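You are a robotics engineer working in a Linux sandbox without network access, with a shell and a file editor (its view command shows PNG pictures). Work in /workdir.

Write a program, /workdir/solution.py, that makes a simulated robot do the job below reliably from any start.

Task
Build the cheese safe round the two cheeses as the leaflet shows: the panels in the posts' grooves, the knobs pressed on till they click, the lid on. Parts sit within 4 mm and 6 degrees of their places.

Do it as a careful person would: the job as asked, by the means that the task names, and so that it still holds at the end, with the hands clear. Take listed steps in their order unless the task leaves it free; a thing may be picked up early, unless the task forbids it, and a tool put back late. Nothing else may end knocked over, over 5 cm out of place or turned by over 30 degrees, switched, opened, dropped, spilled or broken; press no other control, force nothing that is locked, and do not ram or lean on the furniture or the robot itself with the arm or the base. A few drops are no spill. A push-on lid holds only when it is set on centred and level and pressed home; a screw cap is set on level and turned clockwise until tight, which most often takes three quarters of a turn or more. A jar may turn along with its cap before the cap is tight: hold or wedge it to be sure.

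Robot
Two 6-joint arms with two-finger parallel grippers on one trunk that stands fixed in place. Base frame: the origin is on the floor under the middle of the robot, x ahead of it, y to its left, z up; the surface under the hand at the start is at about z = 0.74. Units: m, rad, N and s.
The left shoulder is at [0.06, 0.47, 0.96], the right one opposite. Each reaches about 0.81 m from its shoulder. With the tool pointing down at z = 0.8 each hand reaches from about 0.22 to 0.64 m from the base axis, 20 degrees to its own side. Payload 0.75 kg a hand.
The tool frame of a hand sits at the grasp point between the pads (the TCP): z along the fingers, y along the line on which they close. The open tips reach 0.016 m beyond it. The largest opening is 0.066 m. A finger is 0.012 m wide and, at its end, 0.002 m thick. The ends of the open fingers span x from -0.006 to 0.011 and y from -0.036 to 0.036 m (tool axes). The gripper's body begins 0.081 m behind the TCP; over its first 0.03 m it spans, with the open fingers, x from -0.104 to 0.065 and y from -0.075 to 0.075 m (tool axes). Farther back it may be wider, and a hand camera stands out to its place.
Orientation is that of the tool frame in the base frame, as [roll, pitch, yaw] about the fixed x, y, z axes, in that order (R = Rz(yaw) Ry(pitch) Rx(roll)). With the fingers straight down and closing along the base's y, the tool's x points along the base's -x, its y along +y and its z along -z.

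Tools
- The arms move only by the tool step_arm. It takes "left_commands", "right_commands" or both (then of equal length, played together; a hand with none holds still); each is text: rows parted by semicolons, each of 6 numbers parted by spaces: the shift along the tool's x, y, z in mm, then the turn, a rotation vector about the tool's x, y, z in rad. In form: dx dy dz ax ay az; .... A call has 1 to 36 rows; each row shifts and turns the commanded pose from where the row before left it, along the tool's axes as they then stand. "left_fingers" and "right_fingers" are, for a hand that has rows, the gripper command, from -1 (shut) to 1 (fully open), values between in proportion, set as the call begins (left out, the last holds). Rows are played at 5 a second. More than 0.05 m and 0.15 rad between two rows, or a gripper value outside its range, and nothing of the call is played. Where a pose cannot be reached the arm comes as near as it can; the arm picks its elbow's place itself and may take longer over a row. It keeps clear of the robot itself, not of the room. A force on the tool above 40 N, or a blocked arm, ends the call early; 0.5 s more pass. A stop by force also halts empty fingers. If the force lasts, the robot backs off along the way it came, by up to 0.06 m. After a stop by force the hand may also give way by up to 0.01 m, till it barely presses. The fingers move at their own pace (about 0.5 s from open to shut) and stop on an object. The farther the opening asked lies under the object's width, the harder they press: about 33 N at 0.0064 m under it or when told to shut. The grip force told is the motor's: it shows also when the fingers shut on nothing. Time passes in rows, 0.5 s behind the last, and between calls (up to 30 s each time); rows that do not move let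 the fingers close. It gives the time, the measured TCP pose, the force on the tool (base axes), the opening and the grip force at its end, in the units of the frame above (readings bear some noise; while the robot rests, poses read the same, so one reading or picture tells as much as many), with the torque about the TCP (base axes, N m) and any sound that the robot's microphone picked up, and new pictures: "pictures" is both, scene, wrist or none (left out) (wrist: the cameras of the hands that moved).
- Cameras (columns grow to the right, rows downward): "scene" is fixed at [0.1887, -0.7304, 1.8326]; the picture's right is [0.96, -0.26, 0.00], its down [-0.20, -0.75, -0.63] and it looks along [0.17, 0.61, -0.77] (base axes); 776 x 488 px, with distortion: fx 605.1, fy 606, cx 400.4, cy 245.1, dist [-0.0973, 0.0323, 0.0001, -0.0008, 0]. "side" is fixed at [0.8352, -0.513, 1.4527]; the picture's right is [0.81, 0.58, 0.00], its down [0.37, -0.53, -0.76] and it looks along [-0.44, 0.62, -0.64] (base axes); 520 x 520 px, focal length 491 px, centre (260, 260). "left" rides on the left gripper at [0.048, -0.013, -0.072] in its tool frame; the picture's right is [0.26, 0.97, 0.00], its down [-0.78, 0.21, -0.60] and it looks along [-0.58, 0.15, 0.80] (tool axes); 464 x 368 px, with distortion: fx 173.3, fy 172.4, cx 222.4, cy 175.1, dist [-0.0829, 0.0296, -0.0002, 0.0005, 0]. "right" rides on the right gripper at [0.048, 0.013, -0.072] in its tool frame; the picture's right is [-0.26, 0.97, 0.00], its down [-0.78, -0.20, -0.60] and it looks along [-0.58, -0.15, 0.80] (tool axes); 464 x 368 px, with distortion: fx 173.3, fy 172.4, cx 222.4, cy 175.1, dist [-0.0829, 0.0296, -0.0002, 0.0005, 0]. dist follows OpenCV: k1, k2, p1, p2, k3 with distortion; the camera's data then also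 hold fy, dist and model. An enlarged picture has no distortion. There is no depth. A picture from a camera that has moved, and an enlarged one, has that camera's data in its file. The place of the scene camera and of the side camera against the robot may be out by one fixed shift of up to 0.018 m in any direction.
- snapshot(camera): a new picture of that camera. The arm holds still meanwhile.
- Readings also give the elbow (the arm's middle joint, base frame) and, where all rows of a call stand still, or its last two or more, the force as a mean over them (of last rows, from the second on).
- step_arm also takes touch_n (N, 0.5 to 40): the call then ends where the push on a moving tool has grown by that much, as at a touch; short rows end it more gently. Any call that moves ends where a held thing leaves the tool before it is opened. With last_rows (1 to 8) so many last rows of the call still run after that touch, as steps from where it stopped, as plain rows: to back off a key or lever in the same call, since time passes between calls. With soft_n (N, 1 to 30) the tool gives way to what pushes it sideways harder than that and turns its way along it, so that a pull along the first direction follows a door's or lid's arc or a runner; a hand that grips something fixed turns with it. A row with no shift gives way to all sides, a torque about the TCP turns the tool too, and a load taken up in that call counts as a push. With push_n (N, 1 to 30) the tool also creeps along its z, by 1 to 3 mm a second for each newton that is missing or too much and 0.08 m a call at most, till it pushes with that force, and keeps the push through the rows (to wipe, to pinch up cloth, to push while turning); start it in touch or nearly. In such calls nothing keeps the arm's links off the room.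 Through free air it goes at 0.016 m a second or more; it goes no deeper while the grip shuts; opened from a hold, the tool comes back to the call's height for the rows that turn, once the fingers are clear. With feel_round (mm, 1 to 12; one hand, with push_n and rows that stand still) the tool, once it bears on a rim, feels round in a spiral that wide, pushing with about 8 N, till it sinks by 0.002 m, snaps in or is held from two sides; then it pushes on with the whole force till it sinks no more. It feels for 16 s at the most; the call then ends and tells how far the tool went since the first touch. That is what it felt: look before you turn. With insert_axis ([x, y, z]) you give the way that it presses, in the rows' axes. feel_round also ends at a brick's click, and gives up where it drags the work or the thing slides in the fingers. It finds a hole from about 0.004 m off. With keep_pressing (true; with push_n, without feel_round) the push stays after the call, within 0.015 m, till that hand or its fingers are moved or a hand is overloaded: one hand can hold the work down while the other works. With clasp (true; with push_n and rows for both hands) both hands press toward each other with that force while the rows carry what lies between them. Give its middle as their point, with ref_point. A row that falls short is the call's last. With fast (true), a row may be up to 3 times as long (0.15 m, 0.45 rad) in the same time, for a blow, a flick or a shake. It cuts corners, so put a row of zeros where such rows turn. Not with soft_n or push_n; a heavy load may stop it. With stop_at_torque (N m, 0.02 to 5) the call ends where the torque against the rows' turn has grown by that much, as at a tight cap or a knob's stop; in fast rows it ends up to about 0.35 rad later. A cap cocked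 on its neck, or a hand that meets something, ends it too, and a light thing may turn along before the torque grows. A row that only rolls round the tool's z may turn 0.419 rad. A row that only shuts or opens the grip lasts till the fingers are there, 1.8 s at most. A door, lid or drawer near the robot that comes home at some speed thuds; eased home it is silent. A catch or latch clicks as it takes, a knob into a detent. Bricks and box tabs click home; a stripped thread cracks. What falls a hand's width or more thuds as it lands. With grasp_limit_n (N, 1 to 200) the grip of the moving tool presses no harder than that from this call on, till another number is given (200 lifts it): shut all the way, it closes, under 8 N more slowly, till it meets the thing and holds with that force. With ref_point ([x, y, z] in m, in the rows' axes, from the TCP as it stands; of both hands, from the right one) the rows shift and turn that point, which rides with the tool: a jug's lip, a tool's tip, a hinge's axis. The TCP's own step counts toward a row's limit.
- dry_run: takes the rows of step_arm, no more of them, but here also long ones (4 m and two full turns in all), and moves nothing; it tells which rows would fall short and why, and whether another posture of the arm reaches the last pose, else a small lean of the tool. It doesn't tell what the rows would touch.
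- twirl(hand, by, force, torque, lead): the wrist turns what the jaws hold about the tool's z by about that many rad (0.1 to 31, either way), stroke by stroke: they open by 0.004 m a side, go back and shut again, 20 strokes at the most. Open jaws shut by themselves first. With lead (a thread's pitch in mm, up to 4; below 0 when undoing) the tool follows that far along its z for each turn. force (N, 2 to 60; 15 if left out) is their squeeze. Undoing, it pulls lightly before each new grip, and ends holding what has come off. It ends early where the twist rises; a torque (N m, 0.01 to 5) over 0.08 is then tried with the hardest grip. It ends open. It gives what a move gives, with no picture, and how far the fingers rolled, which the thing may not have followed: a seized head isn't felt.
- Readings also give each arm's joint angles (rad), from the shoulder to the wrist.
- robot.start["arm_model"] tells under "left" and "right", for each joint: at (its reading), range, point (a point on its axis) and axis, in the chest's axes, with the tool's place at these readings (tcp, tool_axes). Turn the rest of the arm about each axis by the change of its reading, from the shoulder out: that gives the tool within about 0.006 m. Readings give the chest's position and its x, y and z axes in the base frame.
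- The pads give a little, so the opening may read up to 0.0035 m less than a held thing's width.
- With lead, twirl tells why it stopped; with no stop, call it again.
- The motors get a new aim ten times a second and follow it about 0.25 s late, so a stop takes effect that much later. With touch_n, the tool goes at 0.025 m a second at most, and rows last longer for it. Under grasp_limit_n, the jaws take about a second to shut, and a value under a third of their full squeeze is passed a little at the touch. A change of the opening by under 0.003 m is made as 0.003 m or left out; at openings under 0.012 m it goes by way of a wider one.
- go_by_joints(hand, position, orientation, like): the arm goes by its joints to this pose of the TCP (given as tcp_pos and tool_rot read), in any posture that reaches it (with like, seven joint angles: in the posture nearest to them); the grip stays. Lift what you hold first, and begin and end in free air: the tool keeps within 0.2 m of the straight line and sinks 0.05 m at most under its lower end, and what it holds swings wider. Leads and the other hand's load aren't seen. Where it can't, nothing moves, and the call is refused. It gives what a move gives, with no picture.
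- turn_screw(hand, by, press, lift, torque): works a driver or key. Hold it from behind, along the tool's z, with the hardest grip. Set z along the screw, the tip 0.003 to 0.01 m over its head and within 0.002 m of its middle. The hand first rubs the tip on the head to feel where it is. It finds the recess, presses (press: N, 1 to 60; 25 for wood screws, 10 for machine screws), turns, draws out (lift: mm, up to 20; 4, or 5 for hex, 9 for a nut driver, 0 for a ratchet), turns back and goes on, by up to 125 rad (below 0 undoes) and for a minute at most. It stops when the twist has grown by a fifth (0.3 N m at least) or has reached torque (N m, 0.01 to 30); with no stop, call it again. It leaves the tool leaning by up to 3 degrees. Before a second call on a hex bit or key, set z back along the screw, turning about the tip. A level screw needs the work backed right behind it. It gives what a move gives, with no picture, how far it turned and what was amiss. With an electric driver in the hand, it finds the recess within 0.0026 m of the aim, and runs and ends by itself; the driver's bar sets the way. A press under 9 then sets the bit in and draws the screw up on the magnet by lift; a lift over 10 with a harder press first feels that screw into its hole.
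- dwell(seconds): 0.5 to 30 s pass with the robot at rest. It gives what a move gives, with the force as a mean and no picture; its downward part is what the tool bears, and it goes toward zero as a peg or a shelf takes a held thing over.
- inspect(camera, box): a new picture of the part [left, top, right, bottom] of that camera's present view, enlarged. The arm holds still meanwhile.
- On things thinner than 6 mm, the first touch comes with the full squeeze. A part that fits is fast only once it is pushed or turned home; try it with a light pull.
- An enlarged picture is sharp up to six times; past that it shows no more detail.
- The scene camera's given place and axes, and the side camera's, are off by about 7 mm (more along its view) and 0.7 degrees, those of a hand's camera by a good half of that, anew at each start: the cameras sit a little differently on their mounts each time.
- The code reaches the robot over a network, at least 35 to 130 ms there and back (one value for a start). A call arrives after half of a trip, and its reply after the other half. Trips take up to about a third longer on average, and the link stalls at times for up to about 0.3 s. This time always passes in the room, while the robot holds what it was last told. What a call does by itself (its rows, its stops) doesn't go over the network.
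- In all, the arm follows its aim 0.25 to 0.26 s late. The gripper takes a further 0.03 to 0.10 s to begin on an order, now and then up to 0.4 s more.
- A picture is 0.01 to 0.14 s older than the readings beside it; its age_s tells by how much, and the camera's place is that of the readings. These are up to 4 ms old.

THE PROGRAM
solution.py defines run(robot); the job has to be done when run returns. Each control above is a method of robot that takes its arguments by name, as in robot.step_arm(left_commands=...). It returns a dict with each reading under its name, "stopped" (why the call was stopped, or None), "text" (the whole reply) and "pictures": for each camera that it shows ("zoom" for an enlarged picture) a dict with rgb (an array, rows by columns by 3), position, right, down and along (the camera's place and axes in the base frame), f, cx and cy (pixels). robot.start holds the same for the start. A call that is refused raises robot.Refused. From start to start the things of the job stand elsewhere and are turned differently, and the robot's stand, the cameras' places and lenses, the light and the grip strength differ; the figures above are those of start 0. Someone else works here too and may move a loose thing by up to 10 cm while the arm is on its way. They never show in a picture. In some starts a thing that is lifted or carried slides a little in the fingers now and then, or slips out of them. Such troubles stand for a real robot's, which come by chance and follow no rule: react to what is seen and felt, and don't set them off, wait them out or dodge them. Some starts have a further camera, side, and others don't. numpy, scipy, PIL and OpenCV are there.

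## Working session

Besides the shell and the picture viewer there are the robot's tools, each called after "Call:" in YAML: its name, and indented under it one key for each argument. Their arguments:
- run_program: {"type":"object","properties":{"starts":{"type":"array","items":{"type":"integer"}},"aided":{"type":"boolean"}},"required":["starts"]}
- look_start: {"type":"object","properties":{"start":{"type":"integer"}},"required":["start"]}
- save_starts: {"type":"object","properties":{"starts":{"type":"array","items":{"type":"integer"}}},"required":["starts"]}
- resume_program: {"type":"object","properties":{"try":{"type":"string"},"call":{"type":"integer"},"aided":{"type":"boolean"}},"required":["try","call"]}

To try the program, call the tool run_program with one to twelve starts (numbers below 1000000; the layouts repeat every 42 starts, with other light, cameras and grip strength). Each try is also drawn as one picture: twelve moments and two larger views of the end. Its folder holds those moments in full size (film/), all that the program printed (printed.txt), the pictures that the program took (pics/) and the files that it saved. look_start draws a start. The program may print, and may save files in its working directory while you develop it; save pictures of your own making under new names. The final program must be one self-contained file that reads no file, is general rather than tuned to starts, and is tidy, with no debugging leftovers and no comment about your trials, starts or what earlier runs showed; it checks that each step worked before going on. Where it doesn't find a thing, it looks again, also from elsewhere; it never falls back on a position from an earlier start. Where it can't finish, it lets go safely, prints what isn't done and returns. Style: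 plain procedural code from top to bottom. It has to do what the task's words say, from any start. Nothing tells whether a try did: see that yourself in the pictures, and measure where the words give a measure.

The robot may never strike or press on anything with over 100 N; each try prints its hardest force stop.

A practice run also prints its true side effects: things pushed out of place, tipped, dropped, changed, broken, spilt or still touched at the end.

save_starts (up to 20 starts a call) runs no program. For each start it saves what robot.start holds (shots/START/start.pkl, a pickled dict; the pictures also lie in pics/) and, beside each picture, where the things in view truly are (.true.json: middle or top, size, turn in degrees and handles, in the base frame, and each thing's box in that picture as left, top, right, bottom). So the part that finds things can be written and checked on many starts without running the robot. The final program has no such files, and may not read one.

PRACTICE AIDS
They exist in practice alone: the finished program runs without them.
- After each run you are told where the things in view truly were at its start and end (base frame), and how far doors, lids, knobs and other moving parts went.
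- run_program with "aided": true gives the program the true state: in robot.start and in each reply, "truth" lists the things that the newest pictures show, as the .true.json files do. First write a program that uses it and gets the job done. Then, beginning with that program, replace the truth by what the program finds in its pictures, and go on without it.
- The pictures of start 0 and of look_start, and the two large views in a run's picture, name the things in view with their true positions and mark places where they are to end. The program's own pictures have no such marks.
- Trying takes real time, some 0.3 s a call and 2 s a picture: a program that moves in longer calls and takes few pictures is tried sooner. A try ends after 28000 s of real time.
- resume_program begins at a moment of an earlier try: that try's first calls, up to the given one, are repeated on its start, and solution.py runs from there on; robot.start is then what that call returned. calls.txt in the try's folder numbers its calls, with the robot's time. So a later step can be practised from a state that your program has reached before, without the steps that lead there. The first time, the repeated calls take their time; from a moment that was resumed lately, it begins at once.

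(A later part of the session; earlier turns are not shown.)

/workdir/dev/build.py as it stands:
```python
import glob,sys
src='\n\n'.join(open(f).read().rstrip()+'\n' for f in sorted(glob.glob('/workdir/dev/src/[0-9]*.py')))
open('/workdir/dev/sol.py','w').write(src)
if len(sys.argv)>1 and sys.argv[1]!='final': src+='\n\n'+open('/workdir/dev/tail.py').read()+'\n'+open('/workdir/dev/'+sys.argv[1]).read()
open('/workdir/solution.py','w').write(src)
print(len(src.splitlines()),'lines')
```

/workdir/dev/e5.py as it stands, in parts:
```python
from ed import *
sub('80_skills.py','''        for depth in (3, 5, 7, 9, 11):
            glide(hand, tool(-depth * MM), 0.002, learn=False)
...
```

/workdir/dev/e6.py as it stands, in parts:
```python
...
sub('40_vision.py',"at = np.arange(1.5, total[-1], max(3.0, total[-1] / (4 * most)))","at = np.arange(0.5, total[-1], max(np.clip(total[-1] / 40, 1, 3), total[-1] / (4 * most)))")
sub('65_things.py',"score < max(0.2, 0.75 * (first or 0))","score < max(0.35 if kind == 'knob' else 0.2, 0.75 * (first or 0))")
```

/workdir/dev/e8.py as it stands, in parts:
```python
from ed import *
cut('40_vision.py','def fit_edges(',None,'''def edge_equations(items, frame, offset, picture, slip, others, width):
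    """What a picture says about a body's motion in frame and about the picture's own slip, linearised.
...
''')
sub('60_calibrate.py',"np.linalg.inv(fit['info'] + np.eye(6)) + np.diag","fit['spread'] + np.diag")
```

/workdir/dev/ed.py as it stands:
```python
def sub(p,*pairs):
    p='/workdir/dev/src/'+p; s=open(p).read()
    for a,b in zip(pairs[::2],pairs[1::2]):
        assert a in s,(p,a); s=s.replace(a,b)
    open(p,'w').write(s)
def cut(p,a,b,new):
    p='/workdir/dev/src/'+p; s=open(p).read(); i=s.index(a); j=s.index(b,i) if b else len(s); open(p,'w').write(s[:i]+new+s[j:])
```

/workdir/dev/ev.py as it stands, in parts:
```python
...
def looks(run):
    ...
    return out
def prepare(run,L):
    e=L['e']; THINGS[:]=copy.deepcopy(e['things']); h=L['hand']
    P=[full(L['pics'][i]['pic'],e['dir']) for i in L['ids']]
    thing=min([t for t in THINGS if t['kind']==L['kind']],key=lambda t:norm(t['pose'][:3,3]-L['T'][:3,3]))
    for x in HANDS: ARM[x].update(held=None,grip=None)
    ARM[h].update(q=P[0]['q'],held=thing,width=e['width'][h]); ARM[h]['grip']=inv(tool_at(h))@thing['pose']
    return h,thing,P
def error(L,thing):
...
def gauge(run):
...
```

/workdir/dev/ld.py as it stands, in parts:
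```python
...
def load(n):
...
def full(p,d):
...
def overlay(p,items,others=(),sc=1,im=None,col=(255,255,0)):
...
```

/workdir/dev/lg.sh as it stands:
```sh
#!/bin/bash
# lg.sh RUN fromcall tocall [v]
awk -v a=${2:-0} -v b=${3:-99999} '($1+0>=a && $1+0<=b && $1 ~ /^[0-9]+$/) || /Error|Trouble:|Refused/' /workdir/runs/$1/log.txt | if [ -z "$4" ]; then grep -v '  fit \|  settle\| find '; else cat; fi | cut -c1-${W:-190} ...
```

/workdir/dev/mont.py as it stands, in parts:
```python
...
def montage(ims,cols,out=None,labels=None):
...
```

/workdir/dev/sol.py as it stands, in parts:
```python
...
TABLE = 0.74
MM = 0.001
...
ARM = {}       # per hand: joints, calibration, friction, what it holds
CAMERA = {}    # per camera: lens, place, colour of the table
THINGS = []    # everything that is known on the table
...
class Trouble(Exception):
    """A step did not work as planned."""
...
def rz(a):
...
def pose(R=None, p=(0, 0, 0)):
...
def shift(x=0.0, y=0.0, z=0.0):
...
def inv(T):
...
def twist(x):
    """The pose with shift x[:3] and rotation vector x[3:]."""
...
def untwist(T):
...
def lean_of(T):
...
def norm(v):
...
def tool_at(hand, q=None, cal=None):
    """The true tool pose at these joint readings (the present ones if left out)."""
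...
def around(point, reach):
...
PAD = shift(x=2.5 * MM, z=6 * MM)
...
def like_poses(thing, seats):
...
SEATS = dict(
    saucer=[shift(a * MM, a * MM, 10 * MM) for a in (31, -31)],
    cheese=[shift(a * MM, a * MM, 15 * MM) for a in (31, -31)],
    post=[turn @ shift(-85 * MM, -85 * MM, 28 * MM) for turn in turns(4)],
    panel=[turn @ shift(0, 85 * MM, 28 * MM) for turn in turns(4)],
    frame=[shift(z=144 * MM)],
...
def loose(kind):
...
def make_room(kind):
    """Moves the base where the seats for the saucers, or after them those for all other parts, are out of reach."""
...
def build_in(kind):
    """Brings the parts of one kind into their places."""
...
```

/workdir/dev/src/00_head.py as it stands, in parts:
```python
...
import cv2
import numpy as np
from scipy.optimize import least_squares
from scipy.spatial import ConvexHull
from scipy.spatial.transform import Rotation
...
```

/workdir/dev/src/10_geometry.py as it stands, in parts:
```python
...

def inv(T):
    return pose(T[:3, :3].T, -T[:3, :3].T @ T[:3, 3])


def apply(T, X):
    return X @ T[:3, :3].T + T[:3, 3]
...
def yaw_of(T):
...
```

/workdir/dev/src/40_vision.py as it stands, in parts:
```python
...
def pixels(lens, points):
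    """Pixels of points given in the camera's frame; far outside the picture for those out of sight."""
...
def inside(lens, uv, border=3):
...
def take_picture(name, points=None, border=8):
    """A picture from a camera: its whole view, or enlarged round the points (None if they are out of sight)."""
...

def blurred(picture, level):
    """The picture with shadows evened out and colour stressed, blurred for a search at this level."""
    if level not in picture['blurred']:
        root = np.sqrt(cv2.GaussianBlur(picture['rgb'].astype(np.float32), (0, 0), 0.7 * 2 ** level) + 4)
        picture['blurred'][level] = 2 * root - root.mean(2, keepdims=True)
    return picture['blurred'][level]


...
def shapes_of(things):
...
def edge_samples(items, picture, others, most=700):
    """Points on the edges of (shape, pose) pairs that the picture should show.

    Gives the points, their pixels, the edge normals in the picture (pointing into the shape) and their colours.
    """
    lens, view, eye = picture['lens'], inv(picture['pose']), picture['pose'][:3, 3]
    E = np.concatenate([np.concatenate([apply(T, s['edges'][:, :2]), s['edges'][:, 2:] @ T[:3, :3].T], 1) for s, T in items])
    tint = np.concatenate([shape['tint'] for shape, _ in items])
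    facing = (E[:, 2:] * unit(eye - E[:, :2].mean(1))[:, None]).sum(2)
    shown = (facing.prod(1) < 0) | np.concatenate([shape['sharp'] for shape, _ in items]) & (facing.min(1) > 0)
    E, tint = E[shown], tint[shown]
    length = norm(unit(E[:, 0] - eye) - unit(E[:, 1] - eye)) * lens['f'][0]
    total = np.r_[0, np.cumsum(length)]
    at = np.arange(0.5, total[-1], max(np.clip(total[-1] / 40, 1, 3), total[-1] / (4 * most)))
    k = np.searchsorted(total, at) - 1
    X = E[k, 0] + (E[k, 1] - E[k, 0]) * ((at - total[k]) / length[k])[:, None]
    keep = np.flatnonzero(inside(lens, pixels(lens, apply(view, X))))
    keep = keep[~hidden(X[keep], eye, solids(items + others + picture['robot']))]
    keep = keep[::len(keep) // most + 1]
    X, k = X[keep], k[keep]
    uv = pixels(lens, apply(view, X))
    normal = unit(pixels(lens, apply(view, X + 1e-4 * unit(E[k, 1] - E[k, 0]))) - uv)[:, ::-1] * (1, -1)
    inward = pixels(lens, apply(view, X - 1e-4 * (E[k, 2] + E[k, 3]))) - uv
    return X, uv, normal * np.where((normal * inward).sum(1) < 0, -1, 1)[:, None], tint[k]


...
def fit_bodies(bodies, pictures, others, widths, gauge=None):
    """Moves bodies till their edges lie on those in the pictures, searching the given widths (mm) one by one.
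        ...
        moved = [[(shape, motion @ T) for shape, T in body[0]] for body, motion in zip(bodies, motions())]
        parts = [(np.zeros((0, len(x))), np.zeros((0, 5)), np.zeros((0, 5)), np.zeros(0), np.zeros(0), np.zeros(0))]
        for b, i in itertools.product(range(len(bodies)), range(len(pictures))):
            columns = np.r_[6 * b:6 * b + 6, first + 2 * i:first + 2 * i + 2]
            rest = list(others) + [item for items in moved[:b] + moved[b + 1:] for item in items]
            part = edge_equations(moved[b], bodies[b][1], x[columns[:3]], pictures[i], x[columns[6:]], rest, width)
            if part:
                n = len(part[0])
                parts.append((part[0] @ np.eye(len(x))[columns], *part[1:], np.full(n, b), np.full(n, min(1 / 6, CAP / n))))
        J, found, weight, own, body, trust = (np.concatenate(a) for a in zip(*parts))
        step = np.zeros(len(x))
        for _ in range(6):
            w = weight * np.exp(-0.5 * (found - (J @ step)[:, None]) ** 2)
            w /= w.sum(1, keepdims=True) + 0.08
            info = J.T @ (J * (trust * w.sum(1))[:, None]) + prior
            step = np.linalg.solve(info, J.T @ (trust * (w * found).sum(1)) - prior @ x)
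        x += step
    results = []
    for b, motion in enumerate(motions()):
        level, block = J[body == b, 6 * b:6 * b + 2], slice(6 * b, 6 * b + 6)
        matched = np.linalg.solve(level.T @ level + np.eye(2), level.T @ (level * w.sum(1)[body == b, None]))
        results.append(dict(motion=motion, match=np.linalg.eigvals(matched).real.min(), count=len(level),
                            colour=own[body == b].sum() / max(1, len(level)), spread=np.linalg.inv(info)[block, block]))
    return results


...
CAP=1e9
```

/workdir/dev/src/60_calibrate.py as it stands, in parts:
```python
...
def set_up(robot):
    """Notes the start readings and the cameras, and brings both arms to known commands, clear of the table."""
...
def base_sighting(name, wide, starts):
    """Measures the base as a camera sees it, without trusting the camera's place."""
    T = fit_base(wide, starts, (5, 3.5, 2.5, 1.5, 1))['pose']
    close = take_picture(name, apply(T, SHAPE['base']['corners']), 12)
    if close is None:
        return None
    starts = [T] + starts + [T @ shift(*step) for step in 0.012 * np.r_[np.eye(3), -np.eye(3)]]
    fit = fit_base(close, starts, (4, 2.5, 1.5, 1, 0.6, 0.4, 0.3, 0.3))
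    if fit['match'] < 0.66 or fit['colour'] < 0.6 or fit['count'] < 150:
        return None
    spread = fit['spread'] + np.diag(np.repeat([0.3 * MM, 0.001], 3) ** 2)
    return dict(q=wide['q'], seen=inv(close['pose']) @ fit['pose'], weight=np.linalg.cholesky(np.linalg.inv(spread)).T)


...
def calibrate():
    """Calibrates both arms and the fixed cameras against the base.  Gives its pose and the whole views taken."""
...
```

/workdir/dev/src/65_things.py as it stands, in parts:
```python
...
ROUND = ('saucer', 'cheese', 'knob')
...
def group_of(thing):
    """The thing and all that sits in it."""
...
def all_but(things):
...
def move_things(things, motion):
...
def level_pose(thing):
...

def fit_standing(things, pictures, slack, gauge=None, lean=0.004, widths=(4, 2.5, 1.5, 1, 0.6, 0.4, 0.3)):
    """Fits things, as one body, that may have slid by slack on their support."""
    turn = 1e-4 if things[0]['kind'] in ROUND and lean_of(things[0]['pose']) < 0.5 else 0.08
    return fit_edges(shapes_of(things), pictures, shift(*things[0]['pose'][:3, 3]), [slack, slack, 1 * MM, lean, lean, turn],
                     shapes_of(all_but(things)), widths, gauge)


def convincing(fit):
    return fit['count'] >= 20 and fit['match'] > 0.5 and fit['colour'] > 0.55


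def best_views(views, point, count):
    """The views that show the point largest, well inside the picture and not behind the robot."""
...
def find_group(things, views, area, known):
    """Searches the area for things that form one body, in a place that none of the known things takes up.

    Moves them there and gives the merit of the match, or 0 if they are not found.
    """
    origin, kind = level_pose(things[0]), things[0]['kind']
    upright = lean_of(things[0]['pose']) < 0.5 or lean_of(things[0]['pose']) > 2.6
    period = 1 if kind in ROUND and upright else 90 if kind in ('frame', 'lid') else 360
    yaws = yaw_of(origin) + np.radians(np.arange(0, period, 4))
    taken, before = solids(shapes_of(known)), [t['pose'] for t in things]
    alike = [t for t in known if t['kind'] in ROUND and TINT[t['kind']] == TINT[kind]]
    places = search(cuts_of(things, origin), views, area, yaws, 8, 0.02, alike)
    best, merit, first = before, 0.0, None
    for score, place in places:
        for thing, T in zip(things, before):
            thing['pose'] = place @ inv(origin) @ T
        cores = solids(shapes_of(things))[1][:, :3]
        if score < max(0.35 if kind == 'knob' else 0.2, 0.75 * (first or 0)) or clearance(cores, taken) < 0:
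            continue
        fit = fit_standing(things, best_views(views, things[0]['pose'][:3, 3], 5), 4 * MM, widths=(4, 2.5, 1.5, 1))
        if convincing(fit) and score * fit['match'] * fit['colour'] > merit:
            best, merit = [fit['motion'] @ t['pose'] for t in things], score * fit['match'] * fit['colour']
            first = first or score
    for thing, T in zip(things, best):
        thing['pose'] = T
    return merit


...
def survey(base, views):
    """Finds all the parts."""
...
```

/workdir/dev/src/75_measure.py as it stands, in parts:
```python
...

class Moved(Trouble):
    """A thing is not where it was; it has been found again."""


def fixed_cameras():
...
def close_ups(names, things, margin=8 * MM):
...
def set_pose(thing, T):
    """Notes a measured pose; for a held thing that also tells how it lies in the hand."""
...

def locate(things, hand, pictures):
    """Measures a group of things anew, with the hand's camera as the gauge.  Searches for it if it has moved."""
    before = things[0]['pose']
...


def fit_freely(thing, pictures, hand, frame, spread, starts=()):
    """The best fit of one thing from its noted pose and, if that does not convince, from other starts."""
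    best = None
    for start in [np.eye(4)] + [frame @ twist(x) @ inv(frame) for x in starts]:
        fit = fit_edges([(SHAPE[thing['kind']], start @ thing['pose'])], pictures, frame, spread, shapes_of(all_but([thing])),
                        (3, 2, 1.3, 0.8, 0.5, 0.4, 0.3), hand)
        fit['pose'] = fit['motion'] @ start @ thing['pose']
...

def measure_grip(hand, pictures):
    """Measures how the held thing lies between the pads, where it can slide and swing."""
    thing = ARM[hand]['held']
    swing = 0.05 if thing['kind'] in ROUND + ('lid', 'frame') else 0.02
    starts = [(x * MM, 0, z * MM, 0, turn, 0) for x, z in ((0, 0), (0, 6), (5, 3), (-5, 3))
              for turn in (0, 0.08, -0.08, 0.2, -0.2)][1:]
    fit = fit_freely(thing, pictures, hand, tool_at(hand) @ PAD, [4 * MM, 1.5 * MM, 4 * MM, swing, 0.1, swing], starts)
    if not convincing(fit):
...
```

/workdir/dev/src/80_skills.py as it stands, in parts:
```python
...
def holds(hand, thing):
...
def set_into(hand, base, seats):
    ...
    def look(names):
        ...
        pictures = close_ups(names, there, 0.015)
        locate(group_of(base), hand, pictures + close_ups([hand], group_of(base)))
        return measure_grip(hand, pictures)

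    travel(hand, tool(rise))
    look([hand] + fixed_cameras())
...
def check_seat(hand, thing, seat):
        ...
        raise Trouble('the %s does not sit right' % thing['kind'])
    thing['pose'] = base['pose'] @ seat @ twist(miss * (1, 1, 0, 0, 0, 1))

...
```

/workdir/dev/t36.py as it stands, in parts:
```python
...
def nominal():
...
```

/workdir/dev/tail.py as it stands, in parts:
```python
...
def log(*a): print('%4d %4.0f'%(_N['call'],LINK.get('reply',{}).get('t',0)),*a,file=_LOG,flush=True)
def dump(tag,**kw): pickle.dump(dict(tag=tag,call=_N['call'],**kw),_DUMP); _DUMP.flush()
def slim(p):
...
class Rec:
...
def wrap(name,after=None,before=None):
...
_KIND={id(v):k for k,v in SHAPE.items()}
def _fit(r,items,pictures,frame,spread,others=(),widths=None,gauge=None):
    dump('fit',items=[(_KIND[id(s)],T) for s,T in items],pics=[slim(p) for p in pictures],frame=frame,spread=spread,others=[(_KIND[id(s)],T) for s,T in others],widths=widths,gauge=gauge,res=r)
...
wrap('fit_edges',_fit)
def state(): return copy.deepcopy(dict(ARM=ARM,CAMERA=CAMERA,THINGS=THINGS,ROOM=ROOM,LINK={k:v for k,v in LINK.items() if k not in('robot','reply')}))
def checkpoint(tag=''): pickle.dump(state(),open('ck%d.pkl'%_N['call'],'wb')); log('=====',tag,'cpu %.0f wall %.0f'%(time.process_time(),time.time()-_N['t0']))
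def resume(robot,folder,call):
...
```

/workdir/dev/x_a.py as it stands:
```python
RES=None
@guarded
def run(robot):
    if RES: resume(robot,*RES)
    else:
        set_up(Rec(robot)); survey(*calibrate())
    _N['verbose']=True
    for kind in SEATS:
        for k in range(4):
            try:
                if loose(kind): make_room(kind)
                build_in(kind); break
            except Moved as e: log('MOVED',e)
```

View /workdir/dev/m1.png

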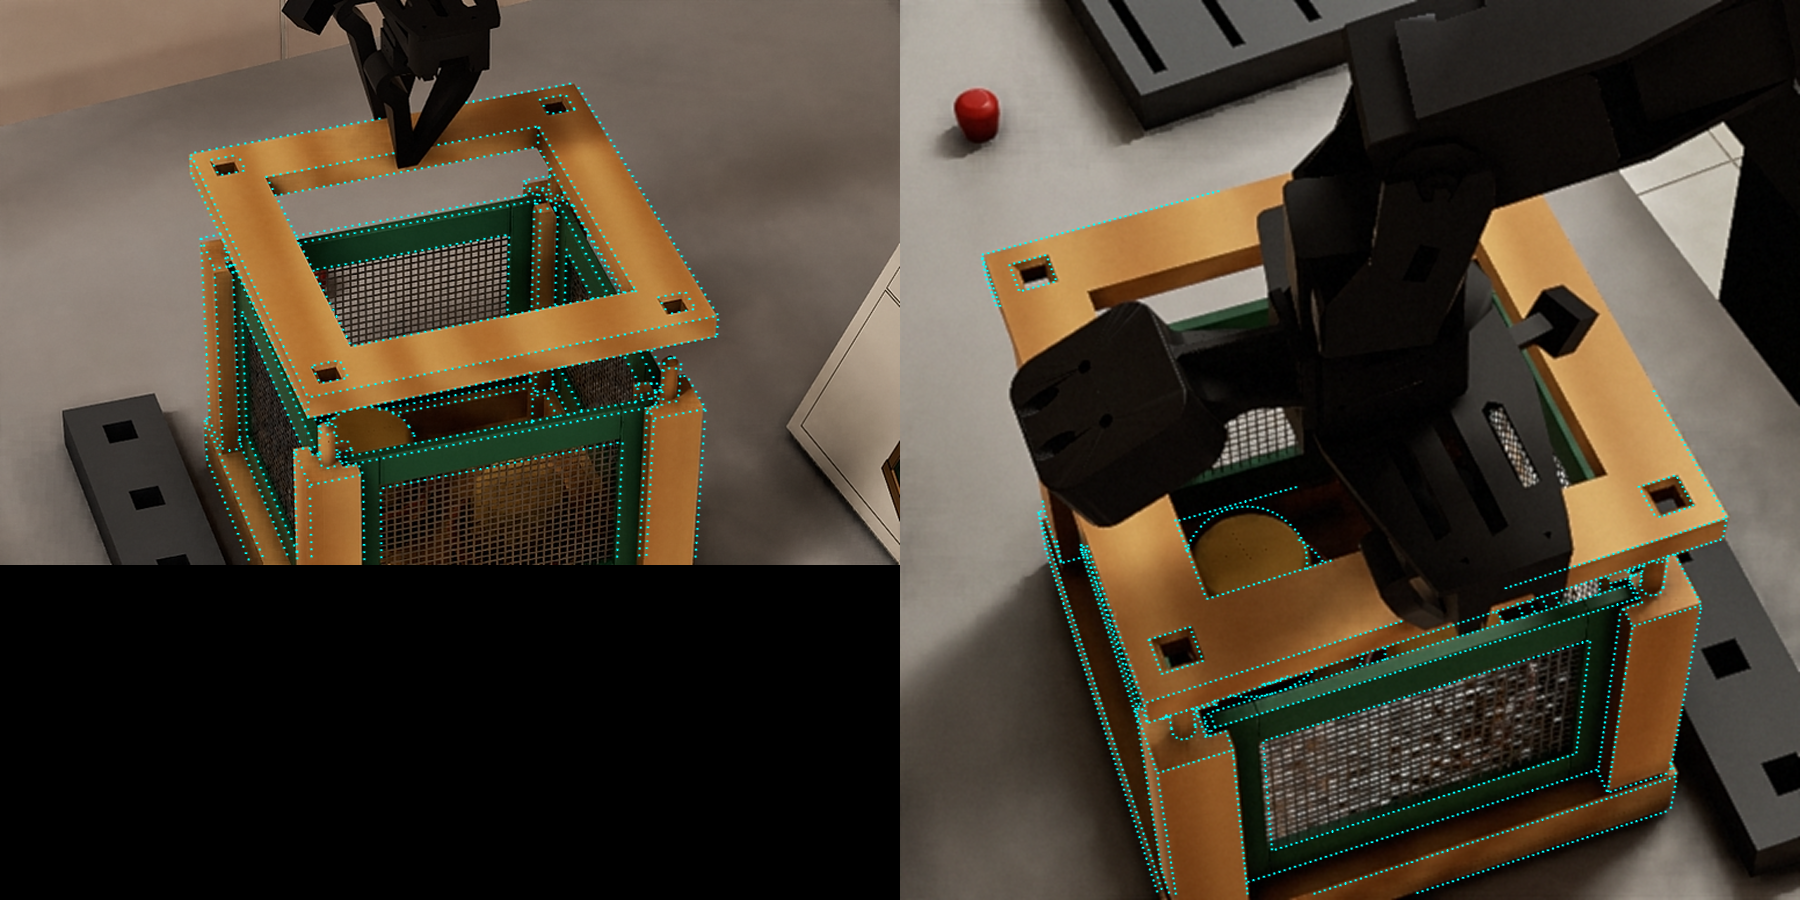

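```bash
cd /workdir/dev && cat > e9.py <<'E'
from ed import *
sub('40_vision.py',"min(1 / 6, CAP / n)","min(1 / 6, 15 / n)","\nCAP=1e9\n","\n")
cut('65_things.py','def fit_standing(','def convincing','''def standing_body(things, slack):
    """Things as one body that may have slid by slack on the table.  Those inside the safe's walls are left out."""
    walled = any(thing['kind'] == 'panel' for thing in things)
    turn = 1e-4 if things[0]['kind'] in ROUND and lean_of(things[0]['pose']) < 0.5 else 0.06
    return (shapes_of([thing for thing in things if not (walled and thing['kind'] in ROUND)]),
            shift(*things[0]['pose'][:3, 3]), [slack, slack, 1 * MM, 1e-3, 1e-3, turn])


''')
sub('65_things.py',"fit = fit_standing(things, best_views(views, things[0]['pose'][:3, 3], 5), 4 * MM, widths=(4, 2.5, 1.5, 1))",
"""pictures = best_views(views, things[0]['pose'][:3, 3], 5)
        fit, = fit_bodies([standing_body(things, 4 * MM)], pictures, shapes_of(all_but(things)), (4, 2.5, 1.5, 1))""")
cut('75_measure.py','def locate(','def fit_freely','''def held_body(hand):
    """The held thing as a body that can slide and swing between the pads."""
    thing = ARM[hand]['held']
    swing = 0.05 if thing['kind'] in ROUND + ('lid', 'frame') else 0.02
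    return shapes_of([thing]), tool_at(hand) @ PAD, [4 * MM, 1.5 * MM, 4 * MM, swing, 0.1, swing]


def locate(things, hand, pictures):
    """Measures a group of things anew, together with what the hand holds.  Searches for the group if it has moved."""
    held = [ARM[hand]['held']] if ARM[hand]['held'] else []
    place = lambda: things[0]['pose'][:3, 3]
    measure = lambda: fit_bodies([standing_body(things, 3 * MM)] + [held_body(hand) for _ in held], pictures,
                                 shapes_of(all_but(things + held)), FINE, hand)
    move_things(things, resting_pose(things[0]) @ inv(things[0]['pose']))
    before, fits = place(), measure()
    if not convincing(fits[0]):
        views = [take_picture(name) for name in [hand] + fixed_cameras()]
        if not find_group(things, views, around(before, 0.14), all_but(things)):
            raise Trouble('the %s is not where it was' % things[0]['kind'])
        if norm(place() - before) > 0.012:
            raise Moved('the %s has moved' % things[0]['kind'])
        fits = measure()
    move_things(things, fits[0]['motion'])
    for thing, fit in zip(held, fits[1:]):
        set_pose(thing, fit['motion'] @ thing['pose'])


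''')
sub('75_measure.py',"""shapes_of(all_but([thing])),
                        (3, 2, 1.3, 0.8, 0.5, 0.4, 0.3), hand)""","shapes_of(all_but([thing])), FINE, hand)",
"""class Moved(""","""FINE = (3, 2, 1.3, 0.8, 0.5, 0.4, 0.3)


class Moved(""","""    swing = 0.05 if thing['kind'] in ROUND + ('lid', 'frame') else 0.02
    starts =""","    starts =","tool_at(hand) @ PAD, [4 * MM, 1.5 * MM, 4 * MM, swing, 0.1, swing], starts)","*held_body(hand)[1:], starts)")
sub('65_things.py','def standing_body(','''def resting_pose(thing):
    """The thing's pose on the table without the small lean and lift that measuring gives it."""
    return level_pose(thing) @ shift(z=TABLE) if lean_of(thing['pose']) < 0.05 else thing['pose']


def standing_body(''')
sub('80_skills.py',"""        locate(group_of(base), hand, pictures + close_ups([hand], group_of(base)))
        return measure_grip(hand, pictures)
""","""        measure_grip(hand, pictures)
        locate(group_of(base), hand, pictures + close_ups([hand], group_of(base)))
""","thing['pose'] = base['pose'] @ seat @ twist(miss * (1, 1, 0, 0, 0, 1))","thing['pose'] = base['pose'] @ seat @ twist(miss * (1, 1, 0, 0, 0, 0) * (thing['kind'] in ROUND))")
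s=open('tail.py').read()
i=s.index('def _fit('); j=s.index('def state()')
s=s[:i]+'''def _fit(R,bodies,pictures,others,widths,gauge=None):
    for (items,frame,spread),r in zip(bodies,R):
        dump('fit',items=[(_KIND[id(s)],T) for s,T in items],pics=[slim(p) for p in pictures],frame=frame,spread=spread,others=[(_KIND[id(s)],T) for s,T in others],widths=widths,gauge=gauge,res=r)
        if _N.get('verbose'): log('      fit',_KIND[id(items[0][0])],len(items),[p['id'] for p in pictures],'m%.2f c%.2f n%d'%(r['match'],r['colour'],r['count']),untwist(inv(frame)@r['motion']@frame)*1000)
wrap('fit_bodies',_fit)
'''+s[j:]
open('tail.py','w').write(s)
E
python e9.py && python build.py x_a.py && cat > t38.py <<'E'
from t36 import *
run='015_start5'; ck(run); G=gauge(run)
Ls={L['call']:L for L in looks(run)}
for c in (489,701,870,936,1028):
  for drop in ((),('side',)):
    L=Ls[c]; L['G']=G; out=[]
    for dx,dy,a in ((0,0,0),(5,0,0),(0,-6,0),(0,9,0),(-9,0,0),(0,-14,0),(10,10,0.03),(0,0,0.08),(25,0,0),(0,30,0)):
        h,thing,P=prepare(run,L); P=[p for p in P if p['name'] not in drop]; nominal(); base=THINGS[0]; g=group_of(base)
        move_things(g, resting_pose(base)@inv(base['pose'])); b0=base['pose']
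        move_things(g, b0@pose(rz(a),(dx*MM,dy*MM,0))@inv(b0))
        f=fit_bodies([standing_body(g,3*MM),held_body(h)],P,shapes_of(all_but(g+[thing])),FINE,h)[0]
        e=untwist(inv(b0)@f['motion']@base['pose']); out.append('%4.1f m%.2f c%.2f'%(norm(e[:2])*1000+abs(e[5])*100,f['match'],f['colour']))
    print(c,len(drop),' |'.join(out))
E
time python t38.py
```

```text
1991 lines
489 0  0.4 m0.74 c0.82 | 0.4 m0.74 c0.82 | 0.4 m0.74 c0.82 | 0.4 m0.73 c0.82 | 0.4 m0.74 c0.82 |11.3 m0.35 c0.65 |18.1 m0.36 c0.52 | 0.4 m0.74 c0.82 |23.5 m0.35 c0.61 |31.9 m0.23 c0.39
489 1  0.4 m0.81 c0.87 | 0.4 m0.81 c0.87 | 0.4 m0.81 c0.87 | 0.4 m0.81 c0.87 | 0.4 m0.80 c0.87 |10.0 m0.36 c0.66 |17.7 m0.44 c0.55 | 0.4 m0.81 c0.87 |23.4 m0.48 c0.63 |32.1 m0.27 c0.42
701 0  0.2 m0.76 c0.81 | 0.2 m0.76 c0.81 | 0.3 m0.75 c0.81 | 0.2 m0.76 c0.81 | 0.3 m0.75 c0.81 | 8.6 m0.40 c0.63 |15.9 m0.29 c0.64 | 0.2 m0.75 c0.81 |24.1 m0.29 c0.61 |26.9 m0.28 c0.57
701 1  0.2 m0.76 c0.87 | 0.1 m0.76 c0.87 | 0.2 m0.77 c0.87 | 3.8 m0.52 c0.83 | 0.3 m0.77 c0.87 |11.1 m0.39 c0.64 |18.7 m0.41 c0.69 | 0.2 m0.76 c0.87 |24.3 m0.36 c0.67 |26.7 m0.29 c0.68
870 0  1.1 m0.80 c0.79 | 1.1 m0.80 c0.79 | 1.1 m0.79 c0.79 | 1.2 m0.80 c0.79 | 1.1 m0.80 c0.79 |16.2 m0.46 c0.58 |11.5 m0.50 c0.63 | 4.7 m0.46 c0.68 |26.2 m0.44 c0.47 |27.0 m0.29 c0.42
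870 1  1.2 m0.83 c0.83 | 1.2 m0.83 c0.82 | 1.1 m0.83 c0.82 | 1.2 m0.84 c0.82 | 1.2 m0.83 c0.82 | 9.4 m0.38 c0.63 |12.5 m0.46 c0.60 | 4.3 m0.57 c0.73 |25.0 m0.48 c0.50 |27.5 m0.33 c0.44
936 0  1.2 m0.67 c0.68 | 1.1 m0.67 c0.68 | 1.2 m0.67 c0.68 | 7.7 m0.44 c0.52 | 1.4 m0.67 c0.68 |16.1 m0.41 c0.40 |16.0 m0.43 c0.42 | 1.2 m0.67 c0.68 |26.7 m0.45 c0.42 |29.3 m0.39 c0.30
936 1  0.9 m0.72 c0.72 | 0.9 m0.72 c0.72 | 0.9 m0.72 c0.71 | 7.7 m0.42 c0.49 | 1.1 m0.72 c0.71 |16.0 m0.45 c0.40 |15.9 m0.49 c0.41 | 1.0 m0.73 c0.71 |27.1 m0.47 c0.42 |28.9 m0.43 c0.30
1028 0  5.1 m0.63 c0.50 | 8.3 m0.50 c0.44 | 5.1 m0.63 c0.50 | 4.9 m0.60 c0.50 | 5.1 m0.62 c0.50 |12.6 m0.41 c0.41 | 9.5 m0.42 c0.39 | 5.0 m0.62 c0.50 |25.4 m0.42 c0.33 |29.6 m0.36 c0.29
1028 1  3.3 m0.49 c0.34 | 8.3 m0.52 c0.39 | 2.9 m0.51 c0.34 | 6.0 m0.53 c0.38 | 6.5 m0.49 c0.34 |12.1 m0.42 c0.31 | 9.3 m0.47 c0.32 | 2.2 m0.49 c0.33 |25.6 m0.42 c0.36 |30.2 m0.37 c0.19
real	1m12.905s
user	1m37.411s
sys	0m0.649s
```

```bash
cd /workdir/dev && cat > t39.py <<'E'
from t36 import *
run='015_start5'; ck(run); G=gauge(run)
Ls={L['call']:L for L in looks(run)}
L=Ls[1028]; L['G']=G
for drop in ((),('side',),('left',),('left','side')):
    h,thing,P=prepare(run,L); P=[p for p in P if p['name'] not in drop]; nominal(); base=THINGS[0]; g=group_of(base)
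    move_things(g, resting_pose(base)@inv(base['pose'])); b0=base['pose']
    f,f2=fit_bodies([standing_body(g,3*MM),held_body(h)],P,shapes_of(all_but(g+[thing])),FINE,h)
    print(drop,untwist(inv(b0)@f['motion']@b0)*1000,'m%.2f c%.2f'%(f['match'],f['colour']),untwist(inv(thing['pose'])@f2['motion']@thing['pose'])*1000)
    move_things(g,f['motion']); thing['pose']=f2['motion']@thing['pose']; print('   ',error(L,thing))
    if not drop:
        ims=[overlay(p,standing_body(g,1)[0],shapes_of([thing]),sc=700/p['rgb'].shape[1]) for p in P]
        for p in P:
            X,uv,n,t=edge_samples(standing_body(g,1)[0],p,shapes_of([thing]))
            v=(p['rgb']/CAMERA[p['name']]['white']).max(2); v=cv2.dilate(cv2.GaussianBlur(v,(0,0),1.5),np.ones((9,9)))
            print(p['name'],len(X),np.percentile(v[uv[:,1].astype(int),uv[:,0].astype(int)],[10,30,50,70,90]))
montage(ims,2,'m1.png')
E
time python t39.py
```

```text
() [-0.35  0.09  1.47  0.07  0.67 -3.08] m0.63 c0.51 [-0.03 -0.35  0.23 -0.42  3.35  1.83]
    [ 0.19  1.9  -1.4 ]
left 368 [0.05 0.14 0.29 0.65 0.8 ]
scene 385 [0.4  0.56 0.76 1.03 1.17]
side 617 [0.2  0.51 0.64 0.78 0.93]
left 366 [0.05 0.14 0.31 0.62 0.9 ]
('side',) [ 2.84 -1.11 -0.22 -0.03  0.4  -4.85] m0.58 c0.41 [-0.05 -0.82  0.39  0.72  5.05  1.95]
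    [-0.86 -1.13  0.47]
('left',) [ 0.25  0.45  0.3   0.1   0.51 -3.71] m0.76 c0.80 [ 0.25  0.02 -1.25 -0.22  4.15  2.49]
    [ 0.15  1.61 -1.7 ]
('left', 'side') [ 2.06  0.14 -0.12  0.04  0.38 -5.94] m0.65 c0.83 [-0.12  0.1  -0.19  0.67  4.89  2.62]
    [-0.46 -0.48 -0.22]
real	0m4.329s
user	0m4.250s
sys	0m0.188s
```

```bash
cd /workdir/dev && cat > t37.py <<'E'
from ld import *
D=load('015_start5')
for e in [e for e in D if e['tag']=='pic' and e['things']][::25]:
    R=e['things'][0]['pose'][:3,:3]; print(e['call'],'%.1e'%np.abs(R.T@R-np.eye(3)).max(),end=' | ')
E
python t37.py
```

```text
107 6.7e-16 | 163 2.4e-15 | 238 3.8e-14 | 331 9.7e-12 | 410 7.8e-11 | 470 6.2e-10 | 537 5.0e-09 | 602 1.6e-07 | 667 2.5e-06 | 746 2.0e-05 | 829 1.6e-04 | 912 1.3e-03 | 1003 2.1e-02 | 1090 8.7e-02 | 
```

```bash
cd /workdir/dev && cat > e10.py <<'E'
from ed import *
sub('10_geometry.py','''def inv(T):
    return pose(T[:3, :3].T, -T[:3, :3].T @ T[:3, 3])


''','')
sub('00_head.py','import numpy as np\n','import numpy as np\nfrom numpy.linalg import inv\n')
sub('40_vision.py','np.linalg.inv(info)','inv(info)')
sub('60_calibrate.py','np.linalg.inv(spread)','inv(spread)')
sub('40_vision.py','''    keep = np.flatnonzero(inside(lens, pixels(lens, apply(view, X))))
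''','''    uv = pixels(lens, apply(view, X))
    keep = np.flatnonzero(inside(lens, uv))
    keep = keep[lit(picture)[uv[keep, 1].astype(int), uv[keep, 0].astype(int)]]
''','''def blurred(''','''def lit(picture):
    """Where the picture has light enough to show edges."""
    if 'lit' not in picture:
        value = (cv2.blur(picture['rgb'], (4, 4)) / CAMERA[picture['name']]['white']).max(2)
        picture['lit'] = cv2.dilate(value, np.ones((17, 17), np.uint8)) > 0.22
    return picture['lit']


def blurred(''')
E
python e10.py && python build.py x_a.py && python - <<'E'
s=open('/workdir/dev/ev.py').read()
s=s.replace("    P=[full(","    repair()\n    P=[full(")
s=s.replace("def prepare(","""def repair():
    b=THINGS[0]; b0=b['pose']; b['pose']=level_pose(b)@shift(z=TABLE)
    for t in group_of(b)[1:]:
        if t['kind'] in ROUND: t['pose']=pose(None,(b['pose']@inv(b0)@t['pose'])[:3,3])
        else: t['pose']=min(like_poses(t,[b['pose']@s for s in SEATS[t['kind']]]),key=lambda T:norm((T-t['pose'])[:3,3])+abs(yaw_of(inv(T)@t['pose'])))
def prepare(""")
open('/workdir/dev/ev.py','w').write(s)
E
python t39.py; python t38.py
```

```text
1998 lines
() [ 1.27 -0.24  0.19  0.03 -0.37  1.28] m0.70 c0.60 [-0.02 -0.39  0.2  -0.35  3.57  1.75]
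    [-0.26  0.35 -0.15]
left 299 [0.15 0.29 0.4  0.67 0.85]
scene 399 [0.38 0.52 0.7  1.01 1.17]
side 633 [0.21 0.51 0.64 0.76 0.93]
left 295 [0.2  0.3  0.43 0.73 0.9 ]
('side',) [ 1.56 -0.19  0.35 -0.1  -0.11  0.64] m0.64 c0.49 [-0.06 -0.28  0.52 -0.23  5.17  1.58]
    [-0.36  0.03  0.01]
('left',) [ 1.23  0.31 -0.2  -0.   -0.09  0.39] m0.80 c0.82 [ 0.03  0.15 -0.37 -0.11  4.23  2.13]
    [-0.25  0.44 -0.34]
('left', 'side') [ 1.7   0.11 -0.23 -0.03 -0.09  0.21] m0.79 c0.88 [-0.09  0.11  0.03  0.72  4.98  2.63]
    [-0.46 -0.12  0.1 ]
489 0  0.4 m0.74 c0.83 | 0.4 m0.74 c0.83 | 0.4 m0.75 c0.83 | 0.4 m0.75 c0.83 | 0.4 m0.75 c0.83 |11.1 m0.35 c0.65 |17.9 m0.37 c0.55 | 0.4 m0.75 c0.83 |23.5 m0.34 c0.61 |32.0 m0.24 c0.40
489 1  0.4 m0.81 c0.87 | 0.4 m0.81 c0.87 | 0.4 m0.81 c0.87 | 0.4 m0.81 c0.87 | 0.4 m0.80 c0.87 |10.0 m0.36 c0.66 |17.8 m0.44 c0.56 | 0.4 m0.81 c0.87 |23.4 m0.48 c0.63 |32.0 m0.27 c0.42
701 0  0.2 m0.75 c0.81 | 0.2 m0.76 c0.81 | 0.2 m0.75 c0.81 | 0.2 m0.75 c0.81 | 0.3 m0.76 c0.81 | 8.6 m0.40 c0.64 |16.6 m0.29 c0.64 | 0.2 m0.75 c0.81 |24.2 m0.30 c0.61 |28.1 m0.26 c0.57
701 1  0.1 m0.76 c0.87 | 0.0 m0.78 c0.87 | 0.2 m0.77 c0.87 | 6.9 m0.43 c0.81 | 0.2 m0.78 c0.87 | 9.1 m0.40 c0.67 |18.7 m0.41 c0.68 | 0.1 m0.78 c0.87 |24.2 m0.38 c0.64 |26.7 m0.28 c0.70
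870 0  1.1 m0.80 c0.80 | 1.1 m0.80 c0.79 | 1.1 m0.80 c0.80 | 1.1 m0.80 c0.79 | 1.1 m0.80 c0.79 |16.2 m0.45 c0.60 |12.1 m0.49 c0.63 | 5.9 m0.49 c0.69 |23.4 m0.39 c0.46 |27.1 m0.29 c0.42
870 1  1.1 m0.83 c0.83 | 1.1 m0.83 c0.83 | 1.1 m0.82 c0.83 | 1.2 m0.83 c0.83 | 1.1 m0.83 c0.84 | 9.7 m0.39 c0.64 |14.0 m0.46 c0.58 | 4.6 m0.58 c0.75 |23.4 m0.41 c0.48 |27.3 m0.33 c0.44
936 0  1.4 m0.69 c0.73 | 1.3 m0.69 c0.74 | 1.4 m0.69 c0.73 | 7.4 m0.44 c0.56 | 1.6 m0.69 c0.73 |16.0 m0.40 c0.45 |16.0 m0.42 c0.45 | 1.4 m0.69 c0.73 |26.8 m0.46 c0.47 |29.5 m0.41 c0.32
936 1  1.2 m0.71 c0.75 | 1.1 m0.71 c0.76 | 1.2 m0.71 c0.75 | 7.5 m0.46 c0.55 | 1.4 m0.71 c0.76 |16.0 m0.46 c0.46 |16.0 m0.48 c0.44 | 1.2 m0.71 c0.76 |27.7 m0.47 c0.47 |28.5 m0.45 c0.31
1028 0  1.4 m0.70 c0.60 | 1.5 m0.71 c0.60 | 1.4 m0.70 c0.60 | 1.4 m0.71 c0.60 | 9.9 m0.53 c0.46 |11.9 m0.39 c0.43 | 9.1 m0.42 c0.43 | 1.4 m0.70 c0.60 |26.1 m0.42 c0.35 |29.4 m0.36 c0.33
1028 1  1.6 m0.64 c0.49 | 1.7 m0.64 c0.49 | 1.6 m0.64 c0.49 | 1.6 m0.64 c0.50 | 3.9 m0.56 c0.39 |12.0 m0.40 c0.35 | 7.4 m0.43 c0.35 | 1.6 m0.64 c0.49 |26.7 m0.44 c0.26 |29.9 m0.40 c0.27
```

```bash
cd /workdir/dev && cat > e11.py <<'E'
from ed import *
sub('75_measure.py','''    if not convincing(fits[0]):
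        views = [take_picture(name) for name in [hand] + fixed_cameras()]
        if not find_group(things, views, around(before, 0.14), all_but(things)):
            raise Trouble('the %s is not where it was' % things[0]['kind'])
        if norm(place() - before) > 0.012:
            raise Moved('the %s has moved' % things[0]['kind'])
        fits = measure()
''','''    if fits[0]['match'] < 0.6 or not convincing(fits[0]):
        views = [take_picture(name) for name in [hand] + fixed_cameras()]
        find_group(things, views, around(before, 0.14), all_but(things))
        if norm(place() - before) > 0.012:
            raise Moved('the %s has moved' % things[0]['kind'])
        fits = measure()
    if not convincing(fits[0]):
        raise Trouble('the %s is not where it was' % things[0]['kind'])
''')
sub('65_things.py',"return fit['count'] >= 20 and fit['match'] > 0.5 and fit['colour'] > 0.55","return fit['count'] >= 20 and fit['match'] > 0.5 and fit['colour'] > (0.4 if fit['count'] > 600 else 0.55)")
E
python e11.py; cat > x_a.py <<'E'
RES=('015_start5',997)
def repair():
    b=THINGS[0]; b0=b['pose']; b['pose']=level_pose(b)@shift(z=TABLE)
    for t in group_of(b)[1:]:
        if t['kind'] in ROUND: t['pose']=pose(None,(b['pose']@inv(b0)@t['pose'])[:3,3])
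        else: t['pose']=min(like_poses(t,[b['pose']@s for s in SEATS[t['kind']]]),key=lambda T:norm((T-t['pose'])[:3,3])+abs(yaw_of(inv(T)@t['pose'])))
@guarded
def run(robot):
    if RES: resume(robot,*RES); repair()
    else:
        set_up(Rec(robot)); survey(*calibrate())
    _N['verbose']=True
    for kind in SEATS:
        for k in range(4):
            try:
                if loose(kind): make_room(kind)
                build_in(kind); break
            except Moved as e: log('MOVED',e)
E
python build.py x_a.py; ls ../runs/015_start5 | grep -v '^p[0-9]' | head -50; sed -n '995,999p' ../runs/015_start5/calls.txt | cut -c1-150
```

```text
2004 lines
calls.txt
ck1003.pkl
ck1022.pkl
ck1096.pkl
ck123.pkl
ck141.pkl
ck163.pkl
ck180.pkl
ck304.pkl
ck352.pkl
ck374.pkl
ck423.pkl
ck451.pkl
ck483.pkl
ck513.pkl
ck533.pkl
ck560.pkl
ck582.pkl
ck605.pkl
ck624.pkl
ck652.pkl
ck695.pkl
ck736.pkl
ck783.pkl
ck824.pkl
ck864.pkl
ck909.pkl
ck929.pkl
ck997.pkl
dump.pkl
film
film.png
log.txt
pics
printed.txt
solution.py
995 1354.8 s inspect
996 1354.9 s inspect
997 1355.0 s inspect
998 1363.2 s step_arm
999 1364.0 s step_arm
```

Call:
resume_program:
  try: "015_start5"
  call: 997
  aided: true

```text
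start 5: the program ran to its end; ended at 1532 s after 161 calls; force stops 0; side effects: none; picture: runs/016_start5/film.png
truly, at the start (base frame, m): cheese safe base middle [0.44, 0.05, 0.754], turned -90.0 degrees; grooved corner post middle [0.335, 0.382, 0.823], turned -96.0 degrees; grooved corner post middle [0.329, 0.326, 0.823], turned 174.0 degrees; grooved corner post middle [0.323, 0.271, 0.823], turned 174.0 degrees; grooved corner post middle [0.317, 0.215, 0.823], turned -6.0 degrees; gauze panel middle [0.278, -0.166, 0.802], turned -90.0 degrees; gauze panel middle [0.32, -0.165, 0.802], turned -90.0 degrees; gauze panel middle [0.362, -0.165, 0.802], turned -90.0 degrees; gauze panel middle [0.404, -0.165, 0.802], turned -90.0 degrees; small clay saucer middle [0.293, 0.484, 0.75], turned -83.0 degrees; small hard cheese middle [0.343, -0.451, 0.762], turned -128.0 degrees; small clay saucer middle [0.455, 0.507, 0.75], turned 29.0 degrees; small hard cheese middle [0.314, -0.328, 0.762], turned 105.0 degrees; top frame middle [0.537, 0.325, 0.746], turned -87.0 degrees; green safe lid middle [0.578, -0.289, 0.758], turned 169.0 degrees; red corner knob middle [0.627, 0.109, 0.751], turned 167.0 degrees
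truly, at the end (base frame, m): cheese safe base middle [0.464, 0.256, 0.754], turned -96.0 degrees; grooved corner post middle [0.558, 0.331, 0.829], turned 174.0 degrees; grooved corner post middle [0.54, 0.162, 0.829], turned 84.0 degrees; grooved corner post middle [0.389, 0.35, 0.829], turned -97.0 degrees; grooved corner post middle [0.37, 0.181, 0.829], turned -7.0 degrees; gauze panel middle [0.549, 0.247, 0.825], turned -96.0 degrees; gauze panel middle [0.38, 0.265, 0.825], turned -96.0 degrees; gauze panel middle [0.455, 0.171, 0.825], turned -6.0 degrees; gauze panel middle [0.474, 0.34, 0.825], turned -6.0 degrees; small clay saucer middle [0.436, 0.291, 0.76], turned 138.0 degrees; small hard cheese middle [0.49, 0.221, 0.777], turned -86.0 degrees; small clay saucer middle [0.49, 0.222, 0.76], turned 11.0 degrees; small hard cheese middle [0.436, 0.29, 0.777], turned 87.0 degrees; top frame middle [0.465, 0.256, 0.89], turned -96.0 degrees; green safe lid middle [0.578, -0.289, 0.758], turned 169.0 degrees; red corner knob middle [0.627, 0.109, 0.751], turned 167.0 degrees
EXC Trouble('no way to bring a knob into place')
```

```bash
cd /workdir/dev; ./lg.sh 016_start5 997 1200 | cut -c1-210
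```

```text
 997 1355 ===== frame cpu 1 wall 941
 997 1355 approach left frame [501.4 480.8 741.3] tilt 0
1003 1364 MOVED the frame has moved
1003 1364 ===== frame cpu 2 wall 947
1003 1364 approach left frame [518.3 449.6 741.1] tilt 0
1015 1376 lower 0.0 [-1.7 0. -1.3 1.1 -4.3 -1.4] F [3.4 0.1 3.9]
1018 1380 closed 29.3 23.0
1023 1382 grip moved 2.1 w 29.3
1023 1382 set_into left
1023 1382 ===== set cpu 2 wall 962
1028 1391 grip moved 0.6 w 29.3
1034 1394 grip moved 0.4 w 29.3
1043 1405 lower 0.0 [ 0.2 0.1 -0.5 -1.1 -2.8 -0. ] F [ 2.9 -0.8 4.7]
1050 1409 seated frame [-0. -0. 0. 0. -0. 0.]
1050 1409 ===== knob cpu 5 wall 989
1050 1409 approach left knob [489.5 464.3 740.6] tilt 0
1059 1423 lower 0.0 [-0.1 -0.9 1.3 2.6 1.3 2. ] F [-4.1 0.1 2.8]
1064 1429 closed 20.5 23.1
1069 1432 grip moved 1.1 w 20.5
1069 1432 set_into left
1069 1432 ===== set cpu 7 wall 1003
1074 1439 grip moved 0.2 w 20.5
1080 1443 grip moved 0.4 w 20.5
1084 1448 lower 0.0 [-0.4 0.3 -1.5 -1. -6.9 -0.8] F [ 0.4 -0.1 8.6]
1085 1449 step [401.4 336.1 918.4] F [ 1.9 -0.2 11. ] [1. 3.4 0.7]
1086 1450 step [401.4 336.4 913.8] F [ 2.4 -1.9 10.2] [0.8 3.4 0.2]
1087 1451 step [401.2 336.2 913.1] F [-2.5 1.1 9.8] [-1. -1.9 -0.1]
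1088 1452 step [401.2 336.1 912.7] F [-3.4 1. 13.9] [1. 2.7 0.3]
1089 1453 step [402.5 336.4 913. ] F [ 1.2 -0.2 25.1] [1.6 4.5 1.1]
1090 1454 step [403.3 336.3 912.9] F [ 4.3 -1.5 38.6] [3.9 4.8 1.7]
1091 1455 step [403.5 336.2 912.8] F [ 3.8 -1.5 37.2] [3.8 4.8 1.5]
1091 1455 pressed False
1098 1459 seated knob [-0.3 -0.5 0. 0. -0. 0. ]
1098 1459 ===== knob cpu 9 wall 1044
1099 1466 approach right knob [ 488.2 -124.3 739.8] tilt 47
1109 1481 lower 0.0 [-1.8 -0.2 -0.9 3.2 -4.1 4.2] F [-10.2 -5.8 6.3]
1114 1486 closed 20.9 23.1
1119 1490 grip moved 1.8 w 20.9
1119 1490 set_into right
1119 1490 ===== set cpu 11 wall 1061
1125 1502 grip moved 1.7 w 20.9
1133 1508 grip moved 1.3 w 20.9
1138 1514 lower 0.0 [-2.6 -0.3 -2.1 4.1 0.6 1.6] F [2.5 4.8 5.2]
1139 1515 step [371.5 165.9 917.4] F [1.9 4.6 5.8] [-2.7 1.1 -1.5]
1140 1516 step [371.4 166.7 917.5] F [1.1 3.7 5.6] [-2.9 1.1 -1.5]
1141 1517 step [371.1 167. 916.4] F [2. 6. 8.5] [-2.5 0.7 -1.4]
1142 1518 step [371.5 166.9 916.5] F [ 0.3 -1. 8.5] [ 2.7 -0.2 1.6]
1143 1519 step [371.4 166.5 915.7] F [-2.2 -5.4 10.9] [ 2.9 -1.1 1.4]
1144 1520 step [372.2 167.3 915.9] F [ 2.4 6.1 14.7] [-1.8 1. -1.9]
1145 1520 ! step_arm None | heard: snap ["right joints allow a turn about the tool's z of", 'heard']
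1145 1521 step [372.7 166.9 910.3] F [-0.6 -2.4 16.3] [ 1.9 -0.1 0.6]
1146 1522 step [372.6 166.8 910.4] F [ 3. 8.4 19.1] [-0.8 0.5 -1.9]
1147 1523 step [372.6 166.8 910.4] F [-1.1 -4.5 20.9] [ 3.7 -0.8 0.4]
1148 1524 step [372.8 168. 910.4] F [ 1.1 2.9 25.1] [-1.7 -0.6 -2.2]
1149 1525 step [372.9 167.9 910.4] F [ 0.2 -0.1 28.1] [ 5.2 -0.9 2.2]
1150 1526 step [372.9 167.8 910.6] F [-0.9 -8.3 33.2] [ 6.3 -0.1 2.9]
1151 1527 step [372.9 167.8 910.6] F [-1.7 -7.3 32.7] [5.6 0.1 2.6]
1151 1527 pressed False
1158 1531 seated knob [-0.7 -1.7 -0. 0. 0. 0. ]
1158 1531 ===== knob cpu 13 wall 1116
1158 1531 Traceback (most recent call last):
<run_path>.Trouble: no way to bring a knob into place
1158 1531 ===== end cpu 14 wall 1116
```

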